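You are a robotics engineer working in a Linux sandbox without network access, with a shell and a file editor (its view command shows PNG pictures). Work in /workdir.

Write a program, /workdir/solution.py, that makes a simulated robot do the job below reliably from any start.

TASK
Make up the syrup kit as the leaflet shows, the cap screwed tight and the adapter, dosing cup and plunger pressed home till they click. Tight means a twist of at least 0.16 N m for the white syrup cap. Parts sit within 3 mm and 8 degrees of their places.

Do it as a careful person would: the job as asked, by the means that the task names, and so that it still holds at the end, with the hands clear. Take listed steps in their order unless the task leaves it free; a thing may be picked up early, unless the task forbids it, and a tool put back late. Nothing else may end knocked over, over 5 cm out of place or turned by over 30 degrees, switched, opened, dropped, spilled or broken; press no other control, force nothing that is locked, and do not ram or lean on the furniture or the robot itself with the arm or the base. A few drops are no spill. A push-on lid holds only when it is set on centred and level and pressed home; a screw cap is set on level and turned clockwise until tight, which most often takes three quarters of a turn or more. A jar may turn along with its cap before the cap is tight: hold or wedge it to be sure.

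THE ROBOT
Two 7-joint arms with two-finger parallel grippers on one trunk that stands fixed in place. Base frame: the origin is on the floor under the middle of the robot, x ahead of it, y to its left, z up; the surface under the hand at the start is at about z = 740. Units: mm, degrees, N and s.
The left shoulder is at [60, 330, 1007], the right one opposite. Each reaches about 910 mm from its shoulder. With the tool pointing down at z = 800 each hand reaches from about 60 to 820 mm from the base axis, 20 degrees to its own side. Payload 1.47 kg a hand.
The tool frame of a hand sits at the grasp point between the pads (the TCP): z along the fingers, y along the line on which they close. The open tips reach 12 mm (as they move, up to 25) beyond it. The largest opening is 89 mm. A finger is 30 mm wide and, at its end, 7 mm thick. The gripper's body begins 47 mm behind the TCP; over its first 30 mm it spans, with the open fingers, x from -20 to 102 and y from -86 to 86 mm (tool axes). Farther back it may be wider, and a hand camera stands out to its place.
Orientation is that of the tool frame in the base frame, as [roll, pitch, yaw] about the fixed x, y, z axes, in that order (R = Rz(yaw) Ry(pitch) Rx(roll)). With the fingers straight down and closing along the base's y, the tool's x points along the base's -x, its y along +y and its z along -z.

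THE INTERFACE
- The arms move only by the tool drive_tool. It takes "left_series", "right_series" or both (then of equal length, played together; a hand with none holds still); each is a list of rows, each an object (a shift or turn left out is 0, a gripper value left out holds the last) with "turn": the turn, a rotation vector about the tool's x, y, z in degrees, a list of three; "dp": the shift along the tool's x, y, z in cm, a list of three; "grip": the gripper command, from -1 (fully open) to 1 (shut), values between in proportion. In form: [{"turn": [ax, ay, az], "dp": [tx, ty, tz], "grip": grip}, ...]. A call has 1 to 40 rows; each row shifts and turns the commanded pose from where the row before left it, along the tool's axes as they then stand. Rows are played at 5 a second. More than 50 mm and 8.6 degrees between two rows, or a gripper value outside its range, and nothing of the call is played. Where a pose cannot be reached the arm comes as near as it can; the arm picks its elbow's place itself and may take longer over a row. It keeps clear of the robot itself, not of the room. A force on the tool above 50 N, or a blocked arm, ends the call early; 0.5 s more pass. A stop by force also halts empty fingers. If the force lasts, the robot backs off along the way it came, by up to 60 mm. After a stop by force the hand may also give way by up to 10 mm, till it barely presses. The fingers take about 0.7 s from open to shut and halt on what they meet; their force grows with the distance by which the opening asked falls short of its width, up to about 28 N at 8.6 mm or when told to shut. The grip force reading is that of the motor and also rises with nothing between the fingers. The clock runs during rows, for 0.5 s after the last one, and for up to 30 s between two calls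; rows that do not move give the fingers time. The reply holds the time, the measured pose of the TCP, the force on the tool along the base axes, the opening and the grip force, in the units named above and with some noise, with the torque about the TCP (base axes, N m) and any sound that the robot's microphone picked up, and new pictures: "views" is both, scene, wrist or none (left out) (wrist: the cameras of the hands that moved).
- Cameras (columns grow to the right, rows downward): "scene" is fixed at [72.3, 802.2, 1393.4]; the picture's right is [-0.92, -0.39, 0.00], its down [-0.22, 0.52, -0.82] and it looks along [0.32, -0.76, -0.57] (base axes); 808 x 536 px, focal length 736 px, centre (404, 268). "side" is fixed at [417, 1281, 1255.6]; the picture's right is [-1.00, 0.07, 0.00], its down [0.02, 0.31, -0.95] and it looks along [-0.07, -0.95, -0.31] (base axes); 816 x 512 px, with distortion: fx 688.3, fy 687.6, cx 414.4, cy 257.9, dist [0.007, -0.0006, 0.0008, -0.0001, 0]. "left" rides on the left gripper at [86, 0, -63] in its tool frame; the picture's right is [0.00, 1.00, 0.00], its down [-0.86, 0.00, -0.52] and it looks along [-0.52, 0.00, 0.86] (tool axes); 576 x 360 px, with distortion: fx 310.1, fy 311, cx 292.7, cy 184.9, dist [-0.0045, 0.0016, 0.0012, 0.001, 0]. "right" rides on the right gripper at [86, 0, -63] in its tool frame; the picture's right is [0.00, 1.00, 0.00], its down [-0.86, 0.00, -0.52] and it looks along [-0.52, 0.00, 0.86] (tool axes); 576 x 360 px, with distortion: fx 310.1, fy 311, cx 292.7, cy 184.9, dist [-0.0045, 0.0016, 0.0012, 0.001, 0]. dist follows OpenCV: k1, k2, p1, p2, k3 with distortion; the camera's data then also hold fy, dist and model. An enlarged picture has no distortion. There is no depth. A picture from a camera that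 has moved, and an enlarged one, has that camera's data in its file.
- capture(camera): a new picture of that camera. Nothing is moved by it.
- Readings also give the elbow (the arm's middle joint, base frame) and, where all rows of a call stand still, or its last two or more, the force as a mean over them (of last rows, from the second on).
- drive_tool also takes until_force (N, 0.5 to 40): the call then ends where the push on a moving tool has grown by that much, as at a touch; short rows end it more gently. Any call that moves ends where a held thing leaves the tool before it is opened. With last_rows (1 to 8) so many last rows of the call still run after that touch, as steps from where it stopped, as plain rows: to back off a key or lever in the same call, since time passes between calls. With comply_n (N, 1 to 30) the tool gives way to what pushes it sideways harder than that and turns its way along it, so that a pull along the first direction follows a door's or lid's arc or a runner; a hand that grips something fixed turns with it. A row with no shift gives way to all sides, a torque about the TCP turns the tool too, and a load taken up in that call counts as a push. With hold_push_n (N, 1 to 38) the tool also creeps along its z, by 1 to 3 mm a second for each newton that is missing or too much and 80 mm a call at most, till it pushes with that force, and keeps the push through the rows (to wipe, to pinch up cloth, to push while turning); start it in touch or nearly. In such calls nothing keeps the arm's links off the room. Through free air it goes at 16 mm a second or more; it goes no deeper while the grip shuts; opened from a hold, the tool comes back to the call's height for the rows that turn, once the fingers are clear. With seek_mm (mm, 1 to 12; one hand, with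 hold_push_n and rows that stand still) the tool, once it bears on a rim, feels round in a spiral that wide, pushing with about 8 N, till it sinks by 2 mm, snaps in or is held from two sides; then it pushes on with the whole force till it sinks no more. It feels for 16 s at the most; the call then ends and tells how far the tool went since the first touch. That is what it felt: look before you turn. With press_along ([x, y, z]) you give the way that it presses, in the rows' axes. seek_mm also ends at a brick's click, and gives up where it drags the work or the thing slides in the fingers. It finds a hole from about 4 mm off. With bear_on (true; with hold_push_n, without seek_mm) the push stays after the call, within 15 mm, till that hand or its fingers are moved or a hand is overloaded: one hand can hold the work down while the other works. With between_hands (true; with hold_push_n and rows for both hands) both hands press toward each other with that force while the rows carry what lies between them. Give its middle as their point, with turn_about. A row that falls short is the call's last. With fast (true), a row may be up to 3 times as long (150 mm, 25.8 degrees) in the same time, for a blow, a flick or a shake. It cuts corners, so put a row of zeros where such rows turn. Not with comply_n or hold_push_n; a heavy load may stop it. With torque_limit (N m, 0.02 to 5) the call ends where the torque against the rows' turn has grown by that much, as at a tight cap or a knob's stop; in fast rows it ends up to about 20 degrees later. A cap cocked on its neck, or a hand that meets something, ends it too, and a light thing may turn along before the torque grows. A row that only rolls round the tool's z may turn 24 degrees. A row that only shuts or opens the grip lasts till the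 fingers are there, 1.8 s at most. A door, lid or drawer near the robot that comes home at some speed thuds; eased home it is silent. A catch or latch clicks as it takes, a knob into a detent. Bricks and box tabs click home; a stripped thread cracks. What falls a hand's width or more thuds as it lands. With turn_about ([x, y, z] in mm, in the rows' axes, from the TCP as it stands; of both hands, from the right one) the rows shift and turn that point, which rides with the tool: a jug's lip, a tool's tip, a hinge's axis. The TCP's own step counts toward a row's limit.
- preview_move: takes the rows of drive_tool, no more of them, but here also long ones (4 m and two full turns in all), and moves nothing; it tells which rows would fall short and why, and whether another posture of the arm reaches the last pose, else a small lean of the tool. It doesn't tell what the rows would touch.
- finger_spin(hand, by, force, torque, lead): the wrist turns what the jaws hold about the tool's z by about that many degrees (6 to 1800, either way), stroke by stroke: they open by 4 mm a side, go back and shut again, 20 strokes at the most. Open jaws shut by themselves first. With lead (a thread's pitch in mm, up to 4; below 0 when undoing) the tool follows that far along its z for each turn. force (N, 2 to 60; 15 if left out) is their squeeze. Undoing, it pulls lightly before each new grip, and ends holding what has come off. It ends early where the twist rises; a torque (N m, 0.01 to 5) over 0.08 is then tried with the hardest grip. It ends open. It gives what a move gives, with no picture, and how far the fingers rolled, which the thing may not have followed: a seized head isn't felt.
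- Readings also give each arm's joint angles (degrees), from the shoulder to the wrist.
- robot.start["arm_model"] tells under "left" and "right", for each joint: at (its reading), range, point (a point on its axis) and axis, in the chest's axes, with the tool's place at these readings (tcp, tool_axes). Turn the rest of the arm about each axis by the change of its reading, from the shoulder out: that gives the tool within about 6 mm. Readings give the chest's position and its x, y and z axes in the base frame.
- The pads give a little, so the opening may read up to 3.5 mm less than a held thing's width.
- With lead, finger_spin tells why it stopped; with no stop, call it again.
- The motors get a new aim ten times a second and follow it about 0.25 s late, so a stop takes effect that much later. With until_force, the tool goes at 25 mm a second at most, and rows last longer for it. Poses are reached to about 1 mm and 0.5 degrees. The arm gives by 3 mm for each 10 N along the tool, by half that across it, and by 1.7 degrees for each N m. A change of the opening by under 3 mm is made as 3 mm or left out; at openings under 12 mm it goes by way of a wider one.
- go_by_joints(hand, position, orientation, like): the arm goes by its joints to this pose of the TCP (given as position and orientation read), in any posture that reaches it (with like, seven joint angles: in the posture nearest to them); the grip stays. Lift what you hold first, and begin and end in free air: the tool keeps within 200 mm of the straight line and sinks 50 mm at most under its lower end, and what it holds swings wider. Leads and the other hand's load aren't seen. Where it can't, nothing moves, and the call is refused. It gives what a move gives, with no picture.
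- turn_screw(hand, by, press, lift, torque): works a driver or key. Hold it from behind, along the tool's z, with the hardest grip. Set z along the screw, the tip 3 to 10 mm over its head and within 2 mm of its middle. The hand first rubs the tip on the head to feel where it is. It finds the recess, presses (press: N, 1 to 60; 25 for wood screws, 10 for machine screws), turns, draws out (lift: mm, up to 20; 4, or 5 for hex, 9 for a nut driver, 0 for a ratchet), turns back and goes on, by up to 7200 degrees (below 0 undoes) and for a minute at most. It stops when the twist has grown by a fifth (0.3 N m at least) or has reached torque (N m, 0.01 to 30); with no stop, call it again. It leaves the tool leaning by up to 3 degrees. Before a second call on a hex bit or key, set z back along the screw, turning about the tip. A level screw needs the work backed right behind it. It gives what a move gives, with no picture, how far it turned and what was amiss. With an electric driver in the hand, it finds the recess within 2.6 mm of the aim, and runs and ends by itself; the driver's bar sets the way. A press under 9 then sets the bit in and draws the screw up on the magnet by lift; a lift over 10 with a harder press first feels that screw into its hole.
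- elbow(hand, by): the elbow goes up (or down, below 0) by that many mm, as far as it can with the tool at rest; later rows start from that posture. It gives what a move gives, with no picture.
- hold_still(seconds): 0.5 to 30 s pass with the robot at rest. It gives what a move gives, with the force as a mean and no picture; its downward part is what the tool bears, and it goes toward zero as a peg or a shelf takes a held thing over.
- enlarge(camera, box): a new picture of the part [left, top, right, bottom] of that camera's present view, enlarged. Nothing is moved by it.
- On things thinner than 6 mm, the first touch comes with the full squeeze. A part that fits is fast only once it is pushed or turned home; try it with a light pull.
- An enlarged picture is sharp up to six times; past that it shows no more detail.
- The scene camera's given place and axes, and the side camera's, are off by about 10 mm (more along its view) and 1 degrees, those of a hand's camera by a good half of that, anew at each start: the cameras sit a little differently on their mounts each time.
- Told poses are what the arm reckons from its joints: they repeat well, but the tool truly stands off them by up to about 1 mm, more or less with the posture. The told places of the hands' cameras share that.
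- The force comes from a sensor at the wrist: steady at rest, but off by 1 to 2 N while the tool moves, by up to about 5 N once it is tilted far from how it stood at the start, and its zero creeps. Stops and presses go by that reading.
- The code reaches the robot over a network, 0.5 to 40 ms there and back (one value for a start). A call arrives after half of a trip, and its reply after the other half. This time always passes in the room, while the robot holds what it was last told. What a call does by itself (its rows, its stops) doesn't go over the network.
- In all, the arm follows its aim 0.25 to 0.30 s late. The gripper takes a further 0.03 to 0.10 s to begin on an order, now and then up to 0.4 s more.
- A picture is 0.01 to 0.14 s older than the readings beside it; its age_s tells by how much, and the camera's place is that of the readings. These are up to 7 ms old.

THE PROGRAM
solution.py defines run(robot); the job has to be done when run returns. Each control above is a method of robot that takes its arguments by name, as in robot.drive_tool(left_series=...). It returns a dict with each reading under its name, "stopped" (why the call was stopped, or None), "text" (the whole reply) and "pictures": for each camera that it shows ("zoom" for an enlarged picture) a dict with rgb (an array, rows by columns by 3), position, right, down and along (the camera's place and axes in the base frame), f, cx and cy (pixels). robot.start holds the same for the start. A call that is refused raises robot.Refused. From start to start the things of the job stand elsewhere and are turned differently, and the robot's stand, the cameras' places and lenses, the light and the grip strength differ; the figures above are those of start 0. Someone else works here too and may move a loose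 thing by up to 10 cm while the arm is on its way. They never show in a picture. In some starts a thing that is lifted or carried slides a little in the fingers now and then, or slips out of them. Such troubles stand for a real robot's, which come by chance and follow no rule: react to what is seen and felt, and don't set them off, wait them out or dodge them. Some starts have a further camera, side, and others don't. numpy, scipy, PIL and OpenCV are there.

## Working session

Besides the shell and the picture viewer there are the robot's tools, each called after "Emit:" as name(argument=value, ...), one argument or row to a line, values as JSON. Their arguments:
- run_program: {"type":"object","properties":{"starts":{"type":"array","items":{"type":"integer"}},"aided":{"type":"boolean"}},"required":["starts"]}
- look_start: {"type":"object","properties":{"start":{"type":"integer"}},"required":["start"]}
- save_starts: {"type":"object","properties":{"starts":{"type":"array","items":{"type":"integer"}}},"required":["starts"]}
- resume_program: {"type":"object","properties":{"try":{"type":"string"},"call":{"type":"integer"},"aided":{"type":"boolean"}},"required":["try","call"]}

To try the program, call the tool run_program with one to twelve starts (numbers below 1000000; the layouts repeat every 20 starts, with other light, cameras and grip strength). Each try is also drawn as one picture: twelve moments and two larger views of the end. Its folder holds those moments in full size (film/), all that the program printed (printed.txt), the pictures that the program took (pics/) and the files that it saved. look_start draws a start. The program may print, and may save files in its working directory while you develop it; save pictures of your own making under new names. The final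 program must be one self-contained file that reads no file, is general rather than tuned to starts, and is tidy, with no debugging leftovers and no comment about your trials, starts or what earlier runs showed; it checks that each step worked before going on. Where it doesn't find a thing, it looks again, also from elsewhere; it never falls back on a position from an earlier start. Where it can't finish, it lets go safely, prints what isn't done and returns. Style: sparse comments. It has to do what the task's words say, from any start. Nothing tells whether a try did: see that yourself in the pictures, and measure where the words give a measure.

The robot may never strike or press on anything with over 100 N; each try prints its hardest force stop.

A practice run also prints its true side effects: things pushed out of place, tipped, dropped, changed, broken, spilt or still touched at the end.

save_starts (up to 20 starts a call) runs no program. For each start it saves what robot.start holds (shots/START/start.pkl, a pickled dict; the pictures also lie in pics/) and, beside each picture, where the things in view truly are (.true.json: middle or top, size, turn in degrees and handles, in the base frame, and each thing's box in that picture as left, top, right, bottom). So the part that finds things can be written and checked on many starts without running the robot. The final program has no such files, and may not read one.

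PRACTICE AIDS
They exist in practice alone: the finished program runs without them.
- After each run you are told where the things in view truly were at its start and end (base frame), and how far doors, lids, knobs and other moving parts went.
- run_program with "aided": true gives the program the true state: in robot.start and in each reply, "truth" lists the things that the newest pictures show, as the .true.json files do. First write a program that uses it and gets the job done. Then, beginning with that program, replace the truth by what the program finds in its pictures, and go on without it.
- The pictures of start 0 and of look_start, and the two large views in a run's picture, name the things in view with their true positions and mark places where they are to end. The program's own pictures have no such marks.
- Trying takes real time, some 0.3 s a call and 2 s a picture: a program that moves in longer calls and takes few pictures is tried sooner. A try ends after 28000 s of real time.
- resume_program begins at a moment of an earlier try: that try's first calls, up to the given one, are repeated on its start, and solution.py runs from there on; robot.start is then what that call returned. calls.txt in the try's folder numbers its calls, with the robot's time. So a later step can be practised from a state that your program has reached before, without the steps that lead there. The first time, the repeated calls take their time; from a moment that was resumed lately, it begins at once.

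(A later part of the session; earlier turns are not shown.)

```bash
cd /workdir; ls; ls dev runs; cat dev/mk.sh; cat dev/p0_head.py dev/p1_geom.py
```

```text
__pycache__
dev
pics
runs
shots
solution.py
start0
view
dev:
base0.py
dbg.py
e1.py
e2.py
e3.py
e4.py
e5.py
kin0.py
mk.sh
off.py
p0_head.py
p1_geom.py
p2_vision.py
p4_arm.py
sheet.py
x_common.py

runs:
002_start0
003_start12
004_start12
005_start12
006_start12
007_start12
008_start12
009_start12
#!/bin/bash
cd /workdir; cat dev/p[0-9]*.py "$@" > solution.py; python3 -m py_compile solution.py
"""Makes up the syrup kit: bottle, adapter, cap, dosing cup, syringe barrel and plunger.

Units are mm, degrees and N. A pose is a pair (position, rotation matrix) in the base frame.
"""
import cv2
import numpy as np
from scipy import ndimage
from scipy.optimize import least_squares
from scipy.spatial.transform import Rotation

UP = np.array([0.0, 0.0, 1.0])
TABLE_Z, BOARD_Z, HOLDER_Z = 740.0, 748.0, 784.0
FULL_OPENING = 88.8
PARKED = np.array([0.0, -52, 0, 135, 0, 97, 0])


class Trouble(Exception):
    """A step went wrong in a way that looking again and retrying may mend."""


# ---------------------------------------------------------------- geometry

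def unit(v):
    v = np.asarray(v, float)
    return v / np.maximum(np.linalg.norm(v, axis=-1, keepdims=True), 1e-12)


def length(v):
    return float(np.linalg.norm(v))


def rot(vector):
    return Rotation.from_rotvec(np.array(vector, float), degrees=True).as_matrix()


def rotvec(R):
    return Rotation.from_matrix(R).as_rotvec(degrees=True)


def angle(a, b):
    return float(np.degrees(np.arccos(np.clip(unit(a) @ unit(b), -1, 1))))


def azimuth(v):
    return float(np.degrees(np.arctan2(v[1], v[0])))


def heading(yaw):
    return rot([0, 0, yaw])[:, 0]


def align(a, b):
    """The shortest rotation that takes direction a to direction b."""
    normal = np.cross(unit(a), unit(b))
    return rot(angle(a, b) * (unit(normal) if length(normal) > 1e-9 else across(a)[0]))


def across(axis):
    """Two unit vectors square to axis and to each other."""
    axis = unit(axis)
    u = unit(np.cross(axis, np.where(np.abs(axis[..., 2:]) < 0.9, UP, [1.0, 0, 0])))
    return u, np.cross(axis, u)


def downward(yaw, tilt=0.0):
    """Fingers down with the camera toward yaw; tilt swings the fingertips toward the camera's side."""
    return rot([0, 0, yaw]) @ np.diag([1.0, -1, -1]) @ rot([0, tilt, 0])


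def blend(a, b, share):
    return a[0] + share * (b[0] - a[0]), a[1] @ rot(share * rotvec(a[1].T @ b[1]))


def lattice(*ranges):
    return np.stack(np.meshgrid(*ranges, indexing='ij'), -1).reshape(-1, len(ranges))


class Box:
    def __init__(self, centre, axes, size):
        self.centre, self.axes, self.half = np.array(centre, float), axes, np.array(size, float) / 2

    def distance(self, points):
        d = np.abs((points - self.centre) @ self.axes) - self.half
        return np.linalg.norm(np.maximum(d, 0), axis=-1) + np.minimum(d.max(-1), 0)

    def outline(self):
        return self.centre + (lattice(*[(-1, 1)] * 3) * self.half) @ self.axes.T


class Cylinder:
    """Reaches from top over height against axis."""

    def __init__(self, top, axis, radius, height):
        self.top, self.axis, self.radius, self.height = top, axis, radius, height

    def distance(self, points):
        d = points - self.top
        along = d @ self.axis
        out = np.sqrt(np.maximum((d * d).sum(-1) - along ** 2, 0)) - self.radius
        beyond = np.maximum(along, -along - self.height)
        return np.hypot(np.maximum(out, 0), np.maximum(beyond, 0)) + np.minimum(np.maximum(out, beyond), 0)

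    def outline(self):
        rim = circle(self.top, self.axis, self.radius, 16)[0]
        return np.vstack([rim, rim - self.axis * self.height])


def circle(centre, axis, radius, count):
    """Points on a circle and their outward directions; centre and axis may be batches."""
    u, v = across(axis)
    t = np.linspace(0, 2 * np.pi, count, endpoint=False)[:, None]
    outward = np.cos(t) * u[..., None, :] + np.sin(t) * v[..., None, :]
    return np.asarray(centre)[..., None, :] + radius * outward, outward


# ---------------------------------------------------------------- the robot's shape

def finger_reach(opening):
    """How far the fingertips stand beyond the TCP."""
    return np.sqrt(55.0 ** 2 - (opening / 2 - 9) ** 2) - 30


def gripper_spheres(opening):
    """Rows of x, y, z and radius in the tool frame."""
    tip, y = finger_reach(opening), opening / 2
    corner = np.interp(opening, [15, 40, 89], [54, 64, 80]), np.interp(opening, [15, 40, 89], [-45, -51, -69])
    finger = np.vstack([
        lattice(np.linspace(-12, 12, 5), [y + 3.5], tip - np.array([3.6, 10, 18, 27, 36]), [3.6]),
        lattice([-3, 3], [y + 8.5], tip - np.array([13.5, 21, 29, 37]), [5.5]),
        lattice([-7, 7], [y + 11], [tip - 46], [8]),
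        np.linspace([0, y + 19, tip - 54, 9], [0, *corner, 9], 4)])
    body = np.vstack([
        lattice([-8, 4, 16], np.linspace(-40, 40, 6), [-60], [13]),
        lattice([-6, 8], [-28, 0, 28], [-85], [25]),
        lattice([0], [-14, 14], [-115, -145], [39]),
        lattice([-45], [-7, 7], [-92, -112], [15]),
        [[0, 0, -175, 40], [0, -48, -166, 12], [93, 0, -81, 20], [72, 0, -96, 9], [54, 0, -108, 9]]])
    return np.vstack([finger, finger * [1, -1, 1, 1], body])


class Chain:
    """Kinematics of one arm, for many postures at once."""

    def __init__(self, start, hand):
        model = start['arm_model'][hand]
        chest, frame = np.array(start['chest position']), np.array(start['chest axes'])
        self.rest = np.array(model['at'])
        self.low, self.high = np.array(model['range']).T
        self.points = np.array(model['point']) @ frame + chest
        self.axes = unit(np.array(model['axis']) @ frame)
        self.tcp = np.array(model['tcp']) @ frame + chest
        self.tool = rot(rotvec((np.array(model['tool_axes']) @ frame).T))
        self.side = 1 if hand == 'left' else -1

    def forward(self, joints):
        turn = np.radians(np.atleast_2d(joints) - self.rest)[:, :, None, None]
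        R, shift = np.tile(np.eye(3), (len(turn), 1, 1)), 0
        points, axes = [], []
        for i in range(7):
            points.append(R @ self.points[i] + shift)
            axes.append(R @ self.axes[i])
            K = np.cross(np.eye(3), self.axes[i])
            R = R @ (np.eye(3) + np.sin(turn[:, i]) * K + (1 - np.cos(turn[:, i])) * (K @ K))
            shift = points[-1] - R @ self.points[i]
        return R @ self.tcp + shift, R @ self.tool, np.stack(points, 1), np.stack(axes, 1)

    def inverse(self, position, rotation, seeds, steps=30):
        """Postures near the seeds, with the third joint kept as it is, and which of them reach the pose."""
        q = np.array(np.atleast_2d(seeds), float)
        for _ in range(steps):
            tcp, tool, points, axes = self.forward(q)
            miss = np.hstack([(position - tcp) / 200, np.radians(rotvec(rotation @ tool.transpose(0, 2, 1)))])
            if np.abs(miss).max() < 5e-4:
                break
            J = np.concatenate([np.cross(axes, tcp[:, None] - points) / 200, axes], 2)
            J[:, 2] = 0
            step = np.degrees(J @ np.linalg.solve(J.transpose(0, 2, 1) @ J + 2e-3 * np.eye(6), miss[..., None]))[..., 0]
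            q += step / np.maximum(1, np.abs(step).max(1) / 25)[:, None]
            q[:, [4, 6]] = (q[:, [4, 6]] + 180) % 360 - 180
            q[:, [0, 1, 3, 5]] = np.clip(q, self.low, self.high)[:, [0, 1, 3, 5]]
        return q, (np.linalg.norm(miss, axis=1) < 3e-3) & (self.room(q) > 6)

    def room(self, q):
        return np.minimum(q - self.low, self.high - q).min(-1)

    def spheres(self, joints, hand_spheres):
        """Centres (posture, sphere, xyz) and radii that cover the arm and its hand."""
        tcp, tool, p, a = self.forward(joints)
        forearm, outer, wrist = a[:, 4] * -self.side, a[:, 3] * self.side, a[:, 5] * self.side
        bend = p[:, 4] - 225 * forearm
        heel = p[:, 6] - 97 * tool[:, :, 2]
        links = [(p[:, 1], p[:, 2], 60, 5),
                 (p[:, 3] - 40 * outer, p[:, 3] + 65 * outer, 55, 3),
                 (p[:, 3] + 65 * outer, bend + 65 * outer, 52, 4),
                 (bend, p[:, 4] - 110 * forearm, 48, 3),
                 (p[:, 4] - 70 * forearm + 25 * wrist, p[:, 4] + 45 * wrist, 46, 3),
                 (p[:, 4] - 10 * wrist, heel, 46, 3),
                 (heel, p[:, 6] - 50 * tool[:, :, 2], 43, 2)]
        centres = [np.linspace(start, end, count, axis=1) for start, end, _, count in links]
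        radii = [np.full(count, radius) for _, _, radius, count in links]
        centres.append(tcp[:, None] + hand_spheres[:, :3] @ tool.transpose(0, 2, 1))
        return np.concatenate(centres, 1), np.concatenate(radii + [hand_spheres[:, 3]])
```

```bash
cd /workdir; cat dev/p2_vision.py dev/p4_arm.py
```

```text
# ---------------------------------------------------------------- pictures

CAMERA_PLACE = np.array([86.0, 0.0, -63.0])
CAMERA_AXES = np.array([[0, 1, 0], [-0.8555, 0, -0.5178], [-0.5178, 0, 0.8555]]).T
CAMERA_FOCAL, CAMERA_CENTRE, CAMERA_SIZE = 310.5, np.array([292.7, 184.9]), np.array([576, 360])


class View:
    """A picture and its camera. mount is the camera's shift and turn off its told place, shared among views."""

    def __init__(self, picture, mount):
        self.rgb = picture['rgb'].astype(np.float32)
        self.size = np.array(self.rgb.shape[1::-1])
        self.told = np.array(picture['position'], float), np.array([picture[k] for k in ('right', 'down', 'along')]).T
        self.focal = np.array([picture['f'], picture.get('fy', picture['f'])])
        self.centre = np.array([picture['cx'], picture['cy']]) - 0.5
        self.mount = mount

    @property
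    def eye(self):
        return self.told[0] + self.told[1] @ self.mount[:3]

    @property
    def axes(self):
        return self.told[1] @ rot(self.mount[3:])

    def project(self, points):
        local = (points - self.eye) @ self.axes
        return self.centre + self.focal * local[..., :2] / np.maximum(local[..., 2:], 1)

    def onto(self, pixels, z):
        """Where the pixels' rays meet the level z."""
        flat = (np.asarray(pixels, float) - self.centre) / self.focal
        rays = np.concatenate([flat, np.ones_like(flat[..., :1])], -1) @ self.axes.T
        return self.eye + rays * (z - self.eye[2]) / np.minimum(rays[..., 2:], -1e-3)

    def scale(self, point):
        """Pixels to a millimetre at that point."""
        return self.focal[0] / max((point - self.eye) @ self.axes[:, 2], 1)

    def shows(self, pixels, margin=2):
        return np.all((pixels >= margin) & (pixels < self.size - margin), -1)

    def trace(self, points, tangents, outward):
        """Pixels of outline points, and the outline's outward normals there."""
        pixels = self.project(points)
        normals = unit(self.project(points + 0.1 * tangents) - pixels)[..., ::-1] * [1, -1]
        out = self.project(points + 0.1 * outward) - pixels
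        return pixels, normals * np.sign((normals * out).sum(-1, keepdims=True))


def sample(image, pixels):
    flat = pixels.reshape(-1, 2).astype(np.float32)
    padded = np.resize(flat, (len(flat) // 1024 + 1, 1024, 2))
    values = cv2.remap(image, padded, None, cv2.INTER_LINEAR, borderMode=cv2.BORDER_REPLICATE)
    return values.reshape(-1, *image.shape[2:])[:len(flat)].reshape(pixels.shape[:-1] + image.shape[2:])


def blur(image, sigma):
    return cv2.GaussianBlur(image, (0, 0), sigma)


def ring(centre, axis, radius, count=72):
    """A circle as an outline: points, tangents and outward directions."""
    points, outward = circle(centre, axis, radius, count)
    return points, np.cross(np.asarray(axis)[..., None, :], outward), outward


def line(start, end, outward, count):
    points = np.linspace(start, end, count, axis=-2)
    return points, *(np.broadcast_to(np.asarray(v)[..., None, :], points.shape) for v in (unit(end - start), outward))


def join(*outlines):
    return tuple(np.concatenate(arrays, -2) for arrays in zip(*outlines))


def fall(slopes, tint):
    """How strongly the colour drops outward: in the tint that the inside has more of, or with None in any way."""
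    return np.linalg.norm(slopes, axis=-1) / 3 ** 0.5 if tint is None else -slopes @ unit(tint)


def find_edges(view, outline, tint, reach):
    """The strongest edge within reach (mm) of each outline point: its pixel, normal and strength."""
    pixels, normals = view.trace(*outline)
    reach = max(reach * view.scale(outline[0].mean(0)), 2.5)
    offsets = np.arange(-np.ceil(reach) - 1, np.ceil(reach) + 1.1, 0.5)
    spots = pixels[:, None] + offsets[:, None] * normals[:, None]
    side = normals[:, None, ::-1] * [1, -1]
    profile = np.mean([sample(view.rgb, spots + k * side) for k in (-2, -1, 0, 1, 2)], 0)
    strength = fall(2 * ndimage.gaussian_filter1d(profile, 2, axis=1, order=1, mode='nearest'), tint)
    best = 1 + np.argmax((strength * np.exp(-0.5 * (offsets / reach) ** 2))[:, 1:-1], 1)
    before, peak, after = (strength[np.arange(len(best)), best + k] for k in (-1, 0, 1))
    offset = offsets[best] + np.clip(0.25 * (after - before) / np.maximum(2 * peak - before - after, 1e-6), -1, 1)
    edges = pixels + offset[:, None] * normals
    return edges, normals, np.where(view.shows(edges, 3), peak, np.nan)


def fit_outline(model, guess, views, tint, spread, reaches=(2.0, 1.0, 0.5), faint=1.0):
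    """Fits model(x, view), an outline, to the edges in the views; spread is how far x is expected from the guess.

    Returns x and, for each view, which outline points lie on an edge (nan: out of the picture).
    """
    x = guess = np.array(guess, float)
    for reach in reaches:
        outlines = [model(x, view) for view in views]
        edges = [find_edges(view, outline, tint, reach) for view, outline in zip(views, outlines)]
        scales = [view.scale(outline[0].mean(0)) for view, outline in zip(views, outlines)]
        width = max(reach / 5, 0.4 / min(scales))

        def misses(x):
            return [((view.project(model(x, view)[0]) - pixels) * normals).sum(-1) / scale
                    for view, (pixels, normals, _), scale in zip(views, edges, scales)]

        def cost(x):
            data = np.concatenate([miss * (edge[2] > faint) for miss, edge in zip(misses(x), edges)]) / width
            return np.concatenate([np.sign(data) * np.sqrt(np.log1p(data ** 2)), (x - guess) / spread])

        x = x + least_squares(lambda step: cost(x + step), np.zeros(len(x)), x_scale='jac', max_nfev=12).x
    return x, [np.where(np.isnan(edge[2]), np.nan, (edge[2] > faint) & (np.abs(miss) < max(0.25, 0.7 / scale)))
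               for miss, edge, scale in zip(misses(x), edges, scales)]


def support(hits):
    """The share of an outline that lies on edges; 0 if most of it is out of the picture."""
    hits = np.concatenate(hits) if isinstance(hits, list) else hits
    return float(np.nanmean(hits)) if np.isnan(hits).mean() < 0.45 else 0.0


def match(view, outlines, tint, coarse):
    """For a batch of outlines, how well each runs along edges, to within about coarse mm."""
    pixels, normals = view.trace(*outlines)
    sigma = max(1.0, 0.7 * coarse * view.scale(outlines[0].reshape(-1, 3).mean(0)))
    smooth = blur(view.rgb, sigma)
    dv, du = (sigma * sample(np.gradient(smooth, axis=axis), pixels) for axis in (0, 1))
    out = du * normals[..., :1] + dv * normals[..., 1:]
    along = np.linalg.norm(dv * normals[..., :1] - du * normals[..., 1:], axis=-1)
    drop = fall(out, tint)
    return (drop / (np.abs(drop) + 2 * along + 2.5) * view.shows(pixels)).mean(-1)


# ---------------------------------------------------------------- moving

class Arm:
    def __init__(self, robot, hand, room):
        self.robot, self.hand, self.room = robot, hand, room
        self.chain = Chain(robot.start, hand)
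        self.mount = np.zeros(6)
        self.calibrated = False
        self.reply = robot.start
        self.aim = self.pose
        self.load = np.zeros((0, 4))
        self.other = None

    def reading(self, name):
        return np.array(self.reply[f'{self.hand}_{name}'], float)

    @property
    def pose(self):
        return self.reading('position'), Rotation.from_euler('xyz', self.reading('orientation'), degrees=True).as_matrix()

    @property
    def joints(self):
        return self.reading('joint angles')

    @property
    def opening(self):
        return float(self.reading('width'))

    def call(self, control, **arguments):
        self.reply = self.other.reply = getattr(self.robot, control)(**arguments)
        if self.reply['stopped'] or length(self.pose[0] - self.aim[0]) > 1.5:
            self.aim = self.pose
        return self.reply

    def play(self, rows, **options):
        return self.call('drive_tool', **{self.hand + '_series': rows}, **options)

    def move(self, position, rotation=None, step=25.0, turn=8.0, **options):
        """A straight move. Returns whether something stopped it."""
        goal = np.array(position, float), self.aim[1] if rotation is None else rotation
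        shift, spin = goal[0] - self.aim[0], rotvec(self.aim[1].T @ goal[1])
        count = int(np.clip(np.ceil(max(length(shift) / step, length(spin) / turn)), 1, 40))
        rows = [{'dp': (shift @ blend(self.aim, goal, i / count)[1] / count / 10).tolist(),
                 'turn': (spin / count).tolist()} for i in range(count)]
        self.aim = goal
        return bool(self.play(rows, **options)['stopped'])

    def shift(self, by, **options):
        return self.move(self.aim[0] + by, **options)

    def grip(self, opening):
        self.play([{'grip': float(np.clip(1 - 2 * opening / FULL_OPENING, -1, 1))}])
        return self.opening

    def rest(self, seconds=0.5):
        """Lets the arm come to rest; returns the mean force."""
        self.call('hold_still', seconds=seconds)
        return self.reading('force')

    def picture(self):
        return View(self.robot.capture(camera=self.hand)['pictures'][self.hand], self.mount)

    def close_up(self, points, margin):
        """An enlarged picture that takes in the points, with a margin (mm) around them."""
        position, R = self.pose
        axes = R @ CAMERA_AXES
        eye = position + R @ CAMERA_PLACE + axes @ self.mount[:3]
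        local = (np.atleast_2d(points) - eye) @ axes @ rot(self.mount[3:])
        depth = np.maximum(local[:, 2:], 20)
        pixels = CAMERA_CENTRE + CAMERA_FOCAL * local[:, :2] / depth
        half = np.ptp(pixels, axis=0) / 2 + CAMERA_FOCAL * margin / depth.min()
        half = CAMERA_SIZE * np.clip((half / CAMERA_SIZE).max(), 1 / 12, 0.48)
        middle = np.clip((pixels.min(0) + pixels.max(0)) / 2, half, CAMERA_SIZE - half)
        box = [int(round(v)) for v in (*(middle - half), *(middle + half))]
        return View(self.robot.enlarge(camera=self.hand, box=box)['pictures']['zoom'], self.mount)

    def clearance(self, joints, opening=None, ignore=(), load=None):
        """For each posture, the least gap to the room and the other arm."""
        hand = np.vstack([gripper_spheres(self.opening if opening is None else opening), self.load if load is None else load])
        centres, radii = self.chain.spheres(joints, hand)
        gaps = self.room.distance(centres, ignore) - radii - np.where(radii > 30, 12, 0)
        if 'other arm' not in ignore:
            others, sizes = self.other.chain.spheres(self.other.joints, gripper_spheres(self.other.opening))
            big, large = radii > 8.5, sizes > 8.5
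            between = np.linalg.norm(centres[:, big, None] - others[0, large], axis=-1) - sizes[large]
            gaps[:, big] = np.minimum(gaps[:, big], between.min(-1) - radii[big] - 25)
        return gaps.min(1)

    def postures(self, positions, rotations, wrist=0, elbow=0):
        """Elbow-up postures for a batch of poses, and which of them are reached."""
        positions = np.atleast_2d(positions)
        rotations = np.broadcast_to(rotations, (len(positions), 3, 3))
        way = positions - 200 * rotations[:, :, 2] - self.chain.points[0]
        bearing = np.degrees(np.arctan2(way[:, 1], way[:, 0]))
        yaw = np.degrees(np.arctan2(-rotations[:, 0, 1], rotations[:, 1, 1])) + 180
        seeds = np.tile([0.0, 0, elbow, 110, wrist, 65, 0], (len(positions), 1))
        seeds[:, 0] = -self.chain.side * bearing - elbow
        seeds[:, 6] = (self.chain.side * (yaw - bearing) + 180) % 360 - 180
        return self.chain.inverse(positions, rotations, seeds)

    def leg_is_free(self, start, end, margin):
        count = int(np.abs(end - start).max() / 2.5) + 2
        gaps = self.clearance(np.linspace(start, end, count))
        return gaps.min() >= min(margin, gaps[0] - 1, gaps[-1] - 1)

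    def route(self, goal):
        """Postures that lead to the goal, over the top of things where the direct way is barred."""
        here = self.joints
        if self.leg_is_free(here, goal, 25):
            return [goal]
        for rise, back in ((60, 0), (130, 40), (220, 80), (300, 140)):
            ends = np.array([here, goal])
            tcp, tool = self.chain.forward(ends)[:2]
            lifted = tcp + back * unit((self.chain.points[0] - tcp) * [1, 1, 0])
            lifted[:, 2] = np.maximum(tcp[:, 2], tcp[:, 2].min() + rise)
            vias, reached = self.chain.inverse(lifted, tool, ends)
            ways = [[vias[0], goal], [vias[1], goal], [vias[0], vias[1], goal],
                    [vias[0], np.append(vias[0][:6], goal[6]), vias[1], goal],
                    [vias[0], np.append(vias[1][:6], here[6]), vias[1], goal]]
            for way in ways if reached.all() else []:
                if all(self.leg_is_free(a, b, 20) for a, b in zip([here] + way, way)):
                    return way
        for roll in (here[6], goal[6]):
            way = [np.append(PARKED[:6], roll), goal]
            if all(self.leg_is_free(a, b, 10) for a, b in zip([here] + way, way)):
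                return way
        raise Trouble(f'no free way for the {self.hand} arm')

    def travel(self, goal, pose=None):
        """Goes by the joints to a posture; pose is the exact pose that the posture stands for."""
        way = self.route(goal)
        for end in way:
            start = self.joints
            count = int(np.abs(end - start)[:6].max() / 50) + 1
            for i in range(1, count + 1):
                q = start + (end - start) * i / count
                self.aim = tuple(v[0] for v in self.chain.forward(q)[:2])
                if pose is not None and end is way[-1] and i == count:
                    self.aim = pose
                try:
                    self.call('go_by_joints', hand=self.hand, position=self.aim[0].tolist(), like=q.tolist(),
                              orientation=Rotation.from_matrix(self.aim[1]).as_euler('xyz', degrees=True).tolist())
                except self.robot.Refused as refusal:
                    self.aim = self.pose
                    raise Trouble(f'the {self.hand} arm refused a move: {refusal}')
                if self.reply['stopped']:
                    raise Trouble(f'the {self.hand} arm was stopped: {self.reply["stopped"]}')

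    def park(self):
        if np.abs(self.joints - PARKED)[:6].max() > 8:
            self.travel(np.append(PARKED[:6], np.clip(self.joints[6], -90, 90)))
```

```bash
cd /workdir; cat dev/dbg.py dev/x_common.py dev/e5.py dev/off.py
```

```text
import pickle, os, time
np.set_printoptions(precision=2, suppress=True, linewidth=170)
_call=Arm.call
VERB=[False]
def _logged(self, control, **a):
    r=_call(self,control,**a); h=self.hand
    extra=[l for l in r['text'].split('\n') if not l.startswith(('time','left_','right_','chest','left joints','right joints','stops so far'))]
    extra=[e.replace('the force on the tool changed by as much as was asked; the commanded pose now lies on the row\'s line, as far along as the tool got','FORCE').replace('stopped in row','stop').replace(' hand)',')') for e in extra]
    if VERB[0] or extra: print(' ',h[0],control[:5],'t',r['time'],r[h+'_position'],'F',r[h+'_force'],'T',r[h+'_torque'],'w',r[h+'_width'],r[h+'_finger_force'],*extra)
    return r
Arm.call=_logged
def truth(r): return {t['name'].split()[-1]:t for t in r['truth']}
class TruthRoom:
    def __init__(s,T):
        s.things={}
        for n in ('holder','board'):
            t=T[n]; c=np.array(t['centre']); size=list(t['size'])
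            if n=='board': c[2]=744; size[2]=8
            s.things[n]=Box(c,rot([0,0,t['yaw']]),size)
        for n in ('bottle','plunger','cap','cup','adapter'):
            if n in T:
                t=T[n]; s.things[n]=Cylinder(np.array(t['centre'])+UP*t['size'][2]/2,UP,t['size'][0]/2,t['size'][2])
        if 'leaflet' in T:
            t=T['leaflet']; R=rot([0,0,t['yaw']+90]); o=np.array(t['centre'])*[1,1,0]+[0,0,740]+R@[-96,0,0]; R=R@rot([0,28,0])
            s.things['leaflet']=Box(o+R@[50,0,150],R,[100,420,300])
    def distance(s,P,ignore=()):
        d=np.minimum(P[...,2]-740,P[...,1]+545)
        for n,t in s.things.items():
            if n not in ignore: d=np.minimum(d,t.distance(P))
        return d
def arms_for(robot,room):
    L,R=Arm(robot,'left',room),Arm(robot,'right',room); L.other,R.other=R,L
    return L,R
def cam_pose(target,yaw,tilt,dist,off=(0,0)):
    R=downward(yaw,tilt); d=R@CAMERA_AXES@unit([off[0],off[1],1])
    return np.array(target)-d*dist-R@CAMERA_PLACE,R
def goto(arm,p,R):
    q,ok=arm.postures(p,R); 
    if not ok[0]: raise Trouble('unreachable')
    arm.travel(q[0],(np.array(p,float),R))
def dump(name,o): pickle.dump(o,open(name+'.pkl','wb'))
def raw(v): return dict(rgb=v.rgb.astype('u1'),position=v.told[0],right=v.told[1][:,0],down=v.told[1][:,1],along=v.told[1][:,2],f=v.focal[0],fy=v.focal[1],cx=v.centre[0]+.5,cy=v.centre[1]+.5)
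LIGHT=[1,1,1]
def inward(o): return o[0],o[1],-o[2]
def holder_outline(c,yaw):
    e=heading(yaw); n=np.cross(UP,e); L,W=52.07,28.0
    return join(inward(ring(c-22.05*e,UP,20.65)),inward(ring(c+34.07*e,UP,8.18,36)),*[line(c+s*W*n-.9*L*e,c+s*W*n+.9*L*e,s*n,20) for s in(1,-1)],*[line(c+s*L*e-.9*W*n,c+s*L*e+.9*W*n,s*e,12) for s in(1,-1)])
def find_holder(v,c,yaw,span=12):
    G=lattice(np.arange(-span,span+.1,1.5),np.arange(-span,span+.1,1.5),[0]); o=holder_outline(c,yaw)
    sc=match(v,(o[0]+G[:,None],o[1],o[2]),LIGHT,1.5)
    x,h=fit_outline(lambda x,v:holder_outline(x[:3],x[3]),np.r_[c+G[sc.argmax()],yaw],[v],LIGHT,5,(3,1.5,.7))
    return x[:3],x[3],support(h)
def calib(arm,room,base):
    H=room.things['holder']; top=H.centre+[0,0,18]; yaw=azimuth(H.axes[:,0]); views=[]; obs=[]
    for dy,tilt,dist,off in ((-130,0,260,(0,0)),(-50,15,230,(.3,0)),(30,5,300,(-.3,-.1)),(130,20,230,(0,-.15))):
        goto(arm,*cam_pose(top,base+dy,tilt,dist,off)); arm.rest(); v=arm.close_up(H.outline(),10); views.append(v)
        c,y,s=find_holder(v,top,yaw); obs.append(v.project(holder_outline(c,y)[0][::6]))
    x0=np.r_[np.zeros(6),top,yaw]
    def res(x):
        arm.mount[:]=x[:6]; P=holder_outline(x[6:9],x[9])[0][::6]
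        return np.concatenate([(v.project(P)-o).ravel()/v.scale(top) for v,o in zip(views,obs)]+[(x-x0)/np.r_[[5]*3,[.6]*3,5,5,1,3]])
    r=least_squares(res,x0); arm.mount[:]=r.x[:6]; print('mount',r.x,np.std(r.fun))
LAST=[]
TOPS={'adapter':(12.05,[-1,1,.3],0),'cap':(15.8,LIGHT,0),'bottle':(9.35,[1,.3,0],1),'cup':(18.05,LIGHT,0),'plunger':(9.05,[1,0,1],0),'barrel':(13,LIGHT,0)}
def find_top(arm,name,c,span=5,axis=UP,tilt=.01):
    r,tint,inw=TOPS[name]; c=np.array(c,float)
    v=arm.close_up(ring(c,axis,r)[0],span+4); LAST[:]=[v]; f=inward if inw else (lambda o:o); u,w=across(axis)
    G=lattice(np.arange(-span,span+.1,.8),np.arange(-span,span+.1,.8),[-2,0,2])+c
    sc=match(v,f(ring(G,np.tile(axis,(len(G),1)),r)),tint,.8)
    ax=lambda x:unit(axis+np.radians(x[3])*u+np.radians(x[4])*w)
    x,h=fit_outline(lambda x,v:f(ring(x[:3],ax(x),r)),np.r_[G[sc.argmax()],0,0],[v],tint,[5,5,5,tilt,tilt],(1.5,.7,.4))
    if tilt<1: print('   top',name,x[:3],'sup',round(support(h),2),'moved',x[:3]-c)
    return x[:3],ax(x)
def pick(arm,name,top,yaw,depth,width,force=0):
    R=downward(yaw); goto(arm,top+[0,0,85],R); arm.grip(width+16); arm.rest()
    top,_=find_top(arm,name,top,8)
    p=top+UP*(finger_reach(width)-depth)
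    arm.move(p+[0,0,depth+6]); arm.move(p,until_force=5); arm.grip(0 if not force else width-force); print('  gripped',arm.opening,arm.reading('finger_force'),arm.pose[0]-p)
    held=(top-arm.pose[0])@arm.pose[1]
    arm.shift([0,0,30]); print('  weight',arm.rest())
    return inhand(arm,name,held)
def inhand(arm,name,held):
    p,R=arm.pose; c,a=find_top(arm,name,p+R@held,3,UP,5); h=(c-p)@R; dump('held_%s_%d'%(name,arm.reply['time']),dict(view=raw(LAST[0]),mount=arm.mount.copy(),pose=(p,R),held=held)); return held*[1,0,1]
def run(robot):
    T=truth(robot.start); room=TruthRoom(T); L,R=arms_for(robot,room); out={}
    R.park(); calib(L,room,-40); a=L; yaw=-130; Rd=downward(yaw)
    H=room.things['holder']; hc=H.centre+[0,0,18]; hy=azimuth(H.axes[:,0])
    held=pick(a,'bottle',room.things['bottle'].top,yaw,16,25); del room.things['bottle']
    def over(target,held,height,gap,back=0):
        return target+UP*(height+gap)-Rd@held-back*Rd[:,0]
    a.shift([0,0,25]); a.move(over(hc-22*heading(hy),held,94,15,55)); a.rest()
    v=a.close_up(H.outline(),10); hc,hy,s=find_holder(v,hc,hy); print('holder',hc,hy,s); hole=hc-22.05*heading(hy)
    held=inhand(a,'bottle',held)
    a.move(over(hole,held,94,4)); a.rest(); print(a.pose[0]-a.aim[0])
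    a.move(over(hole,held,94,-40),until_force=4); print('bottom z',(a.pose[0]+Rd@held)[2]-94); a.rest()
    a.grip(45); a.shift([0,0,60]); VERB[0]=False; a.rest()
    mouth,_=find_top(a,'bottle',hole+[0,0,61]); print('mouth-hole',mouth-hole)
    room.things['bottle']=Cylinder(mouth,UP,20,94)
    held=pick(a,'adapter',room.things['adapter'].top,yaw,4,24); del room.things['adapter']
    a.shift([0,0,90]); a.move(over(mouth,held,12.5,15,30)); a.rest()
    mouth,_=find_top(a,'bottle',mouth); held=inhand(a,'adapter',held)
    a.move(over(mouth,held,12.5,3)); a.rest(); print(a.pose[0]-a.aim[0])
    a.move(over(mouth,held,12.5,-7),until_force=3,step=2); print('top over mouth',(a.pose[0]+Rd@held-mouth)); a.rest()
    a.grip(40); a.shift([0,0,40]); a.rest(); find_top(a,'adapter',mouth+[0,0,5]); a.grip(0)
    a.move(mouth+[0,0,24.3+14])
    a.move(mouth+[0,0,24.3-8],until_force=3,step=2); VERB[0]=True
    for F in (5,10,15,20,26):
        a.play([{}]*6,hold_push_n=F); print('tips over mouth',a.pose[0][2]-24.3-mouth[2])
    a.shift([0,0,40]); a.grip(50); a.rest(); VERB[0]=False; find_top(a,'adapter',mouth+[0,0,2])
    held=pick(a,'cap',room.things['cap'].top-[0,0,.9],yaw,12,32); del room.things['cap']
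    a.shift([0,0,90]); a.move(over(mouth,held,19,15,35)); a.rest()
    top,_=find_top(a,'adapter',mouth+[0,0,2]); held=inhand(a,'cap',held); VERB[0]=True
    a.move(over(top,held,19,3)); a.rest(); print(a.pose[0]-a.aim[0])
    a.move(over(top,held,19,-22),until_force=3,step=2); print('cap top over adapter',(a.pose[0]+Rd@held-top)); a.rest()
    dump('state',dict(mount=a.mount,top=top,held=held,hc=hc,hy=hy))
import glob,sys,json,os
sys.path.insert(0,'/workdir/dev')
for f in sorted(glob.glob('/workdir/dev/p[0-9]*.py'))+['/workdir/dev/dbg.py']: exec(compile(open(f).read(),f,'exec'))
def grid(ims,cols,w=None,out='/workdir/view/a.png'):
    if w: ims=[cv2.resize(i,(w,int(w*i.shape[0]/i.shape[1])),interpolation=cv2.INTER_AREA) for i in ims]
    H=max(i.shape[0] for i in ims); W=max(i.shape[1] for i in ims)
    ims=[np.pad(i,((0,H-i.shape[0]),(0,W-i.shape[1]),(0,0))) for i in ims]
    while len(ims)%cols: ims.append(np.zeros_like(ims[0]))
    cv2.imwrite(out,np.vstack([np.hstack(ims[i:i+cols]) for i in range(0,len(ims),cols)]))
def show(v,pts=None,hits=None,text=''):
    im=np.ascontiguousarray(v.rgb[:,:,::-1].astype('u1'))
    if pts is not None:
        for i,p in enumerate(v.project(pts)):
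            if np.abs(p).max()<5000: cv2.circle(im,(int(round(p[0]*8)),int(round(p[1]*8))),10,(0,255,0) if hits is None or hits[i]==1 else (0,0,255),-1,16,3)
    cv2.putText(im,text,(4,18),0,.6,(0,255,255),1,16)
    return im
```

View /workdir/start0/pics/000_scene.png

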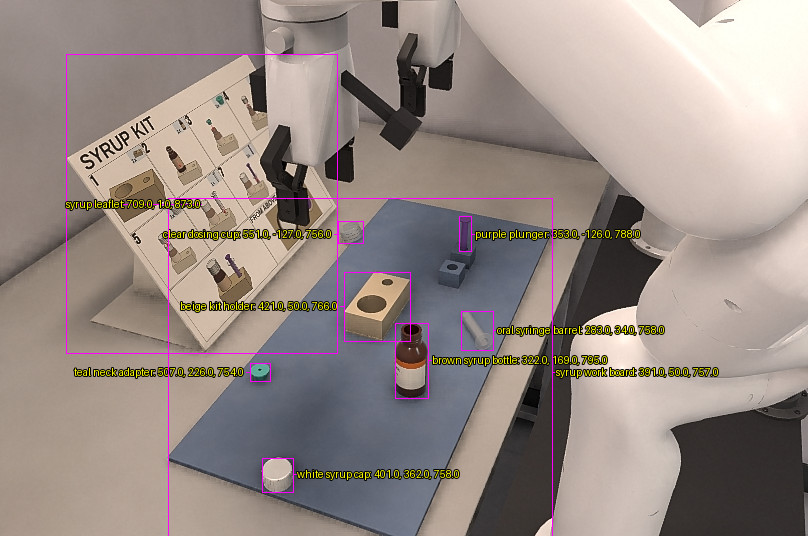

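Emit:
run_program(
  starts=[12],
  aided=true,
)

```text
start 12: the program ran to its end; ended at 102 s after 94 calls; force stops 0; side effects: syrup adapter is still touched; picture: runs/010_start12/film.png
truly, at the start (base frame, mm): beige kit holder middle [451.0, 43.0, 766.0], turned -93.0 degrees; brown syrup bottle middle [351.0, 102.0, 795.0], turned -47.0 degrees; oral syringe barrel middle [423.0, -48.0, 758.0], turned -134.0 degrees; teal neck adapter middle [441.0, 234.0, 754.0], turned -175.0 degrees; white syrup cap middle [376.0, 208.0, 758.0], turned -53.0 degrees; clear dosing cup middle [509.0, -56.0, 759.0], turned 81.0 degrees; purple plunger middle [373.0, -128.0, 788.0], turned -93.0 degrees; syrup work board middle [421.0, 45.0, 757.0], turned -93.0 degrees; syrup leaflet middle [744.0, 62.0, 873.0], turned -87.0 degrees
truly, at the end (base frame, mm): beige kit holder middle [452.0, 42.0, 766.0], turned -93.0 degrees; brown syrup bottle middle [454.0, 63.0, 799.0], turned -52.0 degrees; oral syringe barrel middle [420.0, -52.0, 758.0], turned -135.0 degrees; teal neck adapter middle [454.0, 63.0, 841.0], turned -172.0 degrees; white syrup cap middle [378.0, 210.0, 758.0], turned -52.0 degrees; clear dosing cup middle [509.0, -56.0, 759.0], turned 81.0 degrees; purple plunger middle [373.0, -128.0, 788.0], turned -93.0 degrees; syrup work board middle [421.0, 45.0, 757.0], turned -93.0 degrees; syrup leaflet middle [744.0, 62.0, 873.0], turned -87.0 degrees
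390197 1.0
[0.17 0.05 0.59]
  l drive t 40.5 [452.1, 66.5, 856.1] F [0.4, -0.1, -0.1] T [-0.01, -0.01, 0.0] w 24.5 27.3 stop 2 (left): FORCE
bottom z 752.7619235357906
   top bottle [451.75  66.61 846.72] sup 1.0 moved [-0.59  0.53  2.15]
mouth-hole [-0.59  0.53 63.15]
   top adapter [441.2  234.94 760.88] sup 1.0 moved [0.2  0.94 0.38]
  gripped 23.9 26.8 [-0.5   0.06  0.  ]
  weight [ 0.3  0.  -0.2]
   top bottle [452.13  66.48 846.84] sup 1.0 moved [ 0.39 -0.13  0.12]
[-0.18  0.5   0.24]
top over mouth [0.32 0.3  5.84]
   top adapter [450.41  64.75 852.07] sup 0.83 moved [-1.72 -1.73  0.23]
  l drive t 70.7 [452.9, 66.3, 872.9] F [0.1, 0.1, 0.8] T [0.02, 0.05, 0.0] w 0.0 21.1 stop 9 (left): FORCE
  l drive t 72.5 [453.1, 66.4, 872.7] F [-0.5, -0.2, 4.8] T [0.01, 0.01, 0.01] w 0.0 20.8
tips over mouth 1.5561851403008404
  l drive t 74.2 [453.7, 65.5, 872.5] F [-1.4, 1.3, 11.7] T [0.03, 0.07, 0.0] w 0.0 21.0
tips over mouth 1.356185140300795
  l drive t 76.0 [454.2, 65.0, 872.4] F [-1.7, 1.4, 14.1] T [0.01, 0.05, 0.0] w 0.0 21.2
tips over mouth 1.2561851403007722
  l drive t 77.7 [455.8, 63.8, 872.1] F [-2.3, 2.0, 20.0] T [0.04, 0.1, 0.0] w 0.0 20.8
tips over mouth 0.9561851403008177
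  l drive t 79.5 [456.3, 63.4, 871.2] F [-4.7, 3.2, 27.0] T [0.04, 0.18, 0.03] w 0.0 20.8 heard: snap
tips over mouth 0.05618514030084043
  l drive t 80.4 [452.6, 66.6, 894.7] F [0.2, -0.1, 0.2] T [0.01, 0.03, 0.0] w 0.0 22.2
  l drive t 81.5 [452.5, 66.5, 894.8] F [0.2, 0.2, -0.1] T [-0.03, 0.02, 0.0] w 50.0 0.0
  l hold_ t 82.5 [452.5, 66.5, 894.8] F [0.2, 0.2, 0.0] T [-0.02, 0.04, 0.0] w 50.0 0.1
   top adapter [453.62  62.6  850.17] sup 0.79 moved [ 1.48 -3.88  1.32]
   top cap [376.75 208.88 767.32] sup 0.99 moved [0.75 0.88 0.22]
  gripped 30.8 26.8 [-0.25  0.12 -0.27]
  l drive t 91.8 [376.4, 209.0, 809.9] F [0.4, 0.1, -0.2] T [-0.01, 0.06, 0.01] w 0.0 20.5 stop 2 (left): the held thing left the tool; the commanded pose is now the measured one
  weight [ 0.4  0.1 -0.3]
   top adapter [454.48  63.78 849.15] sup 1.0 moved [ 2.34 -2.7   0.3 ]
  l drive t 98.3 [454.6, 63.0, 883.4] F [0.5, -0.1, -0.2] T [0.01, 0.07, 0.0] w 0.0 20.3
  l hold_ t 99.3 [454.6, 63.0, 883.8] F [0.3, 0.1, 0.0] T [-0.03, 0.04, 0.0] w 0.0 20.3
[ 0.2  -0.69  0.37]
  l drive t 101.4 [454.5, 63.2, 871.7] F [0.3, 0.0, 0.4] T [0.01, 0.06, 0.01] w 0.0 20.5 stop 8 (left): FORCE
cap top over adapter [ 0.1  -0.49 10.27]
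  l hold_ t 102.5 [454.6, 63.1, 871.7] F [0.3, 0.1, 0.2] T [-0.01, 0.06, 0.0] w 0.0 21.1
```

```bash
cd /workdir; sed -n '68,95p' runs/010_start12/calls.txt | cut -c1-170; head -20 runs/010_start12/printed.txt; cp runs/010_start12/state.pkl /tmp/state10.pkl
```

```text
68 76.0 s drive_tool
69 77.7 s drive_tool
70 79.5 s drive_tool
71 80.4 s drive_tool
72 81.5 s drive_tool
73 82.5 s hold_still
74 82.5 s enlarge
75 83.4 s go_by_joints
76 84.8 s go_by_joints
77 86.0 s drive_tool
78 87.0 s hold_still
79 87.0 s enlarge
80 88.4 s drive_tool
81 89.7 s drive_tool
82 90.6 s drive_tool
83 91.8 s drive_tool
84 92.9 s hold_still
85 92.9 s enlarge
86 94.2 s drive_tool
87 96.2 s drive_tool
88 97.2 s hold_still
89 97.2 s enlarge
90 97.3 s enlarge
91 98.3 s drive_tool
92 99.3 s hold_still
93 101.4 s drive_tool
94 102.5 s hold_still
mount [ -5.46   1.19   5.61  -0.39   0.17  -0.4  450.86  44.57 783.97 -92.48] 0.16514498194933946
   top bottle [351.89 102.61 842.86] sup 1.0 moved [0.89 0.61 0.86]
  gripped 24.8 27.4 [-0.39  0.09  0.45]
  weight [ 0.4 -0.1 -1.5]
holder [451.42  44.05 783.58] -92.38363769390197 1.0
[0.17 0.05 0.59]
  l drive t 40.5 [452.1, 66.5, 856.1] F [0.4, -0.1, -0.1] T [-0.01, -0.01, 0.0] w 24.5 27.3 stop 2 (left): FORCE
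bottom z 752.7619235357906
   top bottle [451.75  66.61 846.72] sup 1.0 moved [-0.59  0.53  2.15]
mouth-hole [-0.59  0.53 63.15]
   top adapter [441.2  234.94 760.88] sup 1.0 moved [0.2  0.94 0.38]
  gripped 23.9 26.8 [-0.5   0.06  0.  ]
  weight [ 0.3  0.  -0.2]
   top bottle [452.13  66.48 846.84] sup 1.0 moved [ 0.39 -0.13  0.12]
[-0.18  0.5   0.24]
top over mouth [0.32 0.3  5.84]
   top adapter [450.41  64.75 852.07] sup 0.83 moved [-1.72 -1.73  0.23]
  l drive t 70.7 [452.9, 66.3, 872.9] F [0.1, 0.1, 0.8] T [0.02, 0.05, 0.0] w 0.0 21.1 stop 9 (left): FORCE
  l drive t 72.5 [453.1, 66.4, 872.7] F [-0.5, -0.2, 4.8] T [0.01, 0.01, 0.01] w 0.0 20.8
tips over mouth 1.5561851403008404
```

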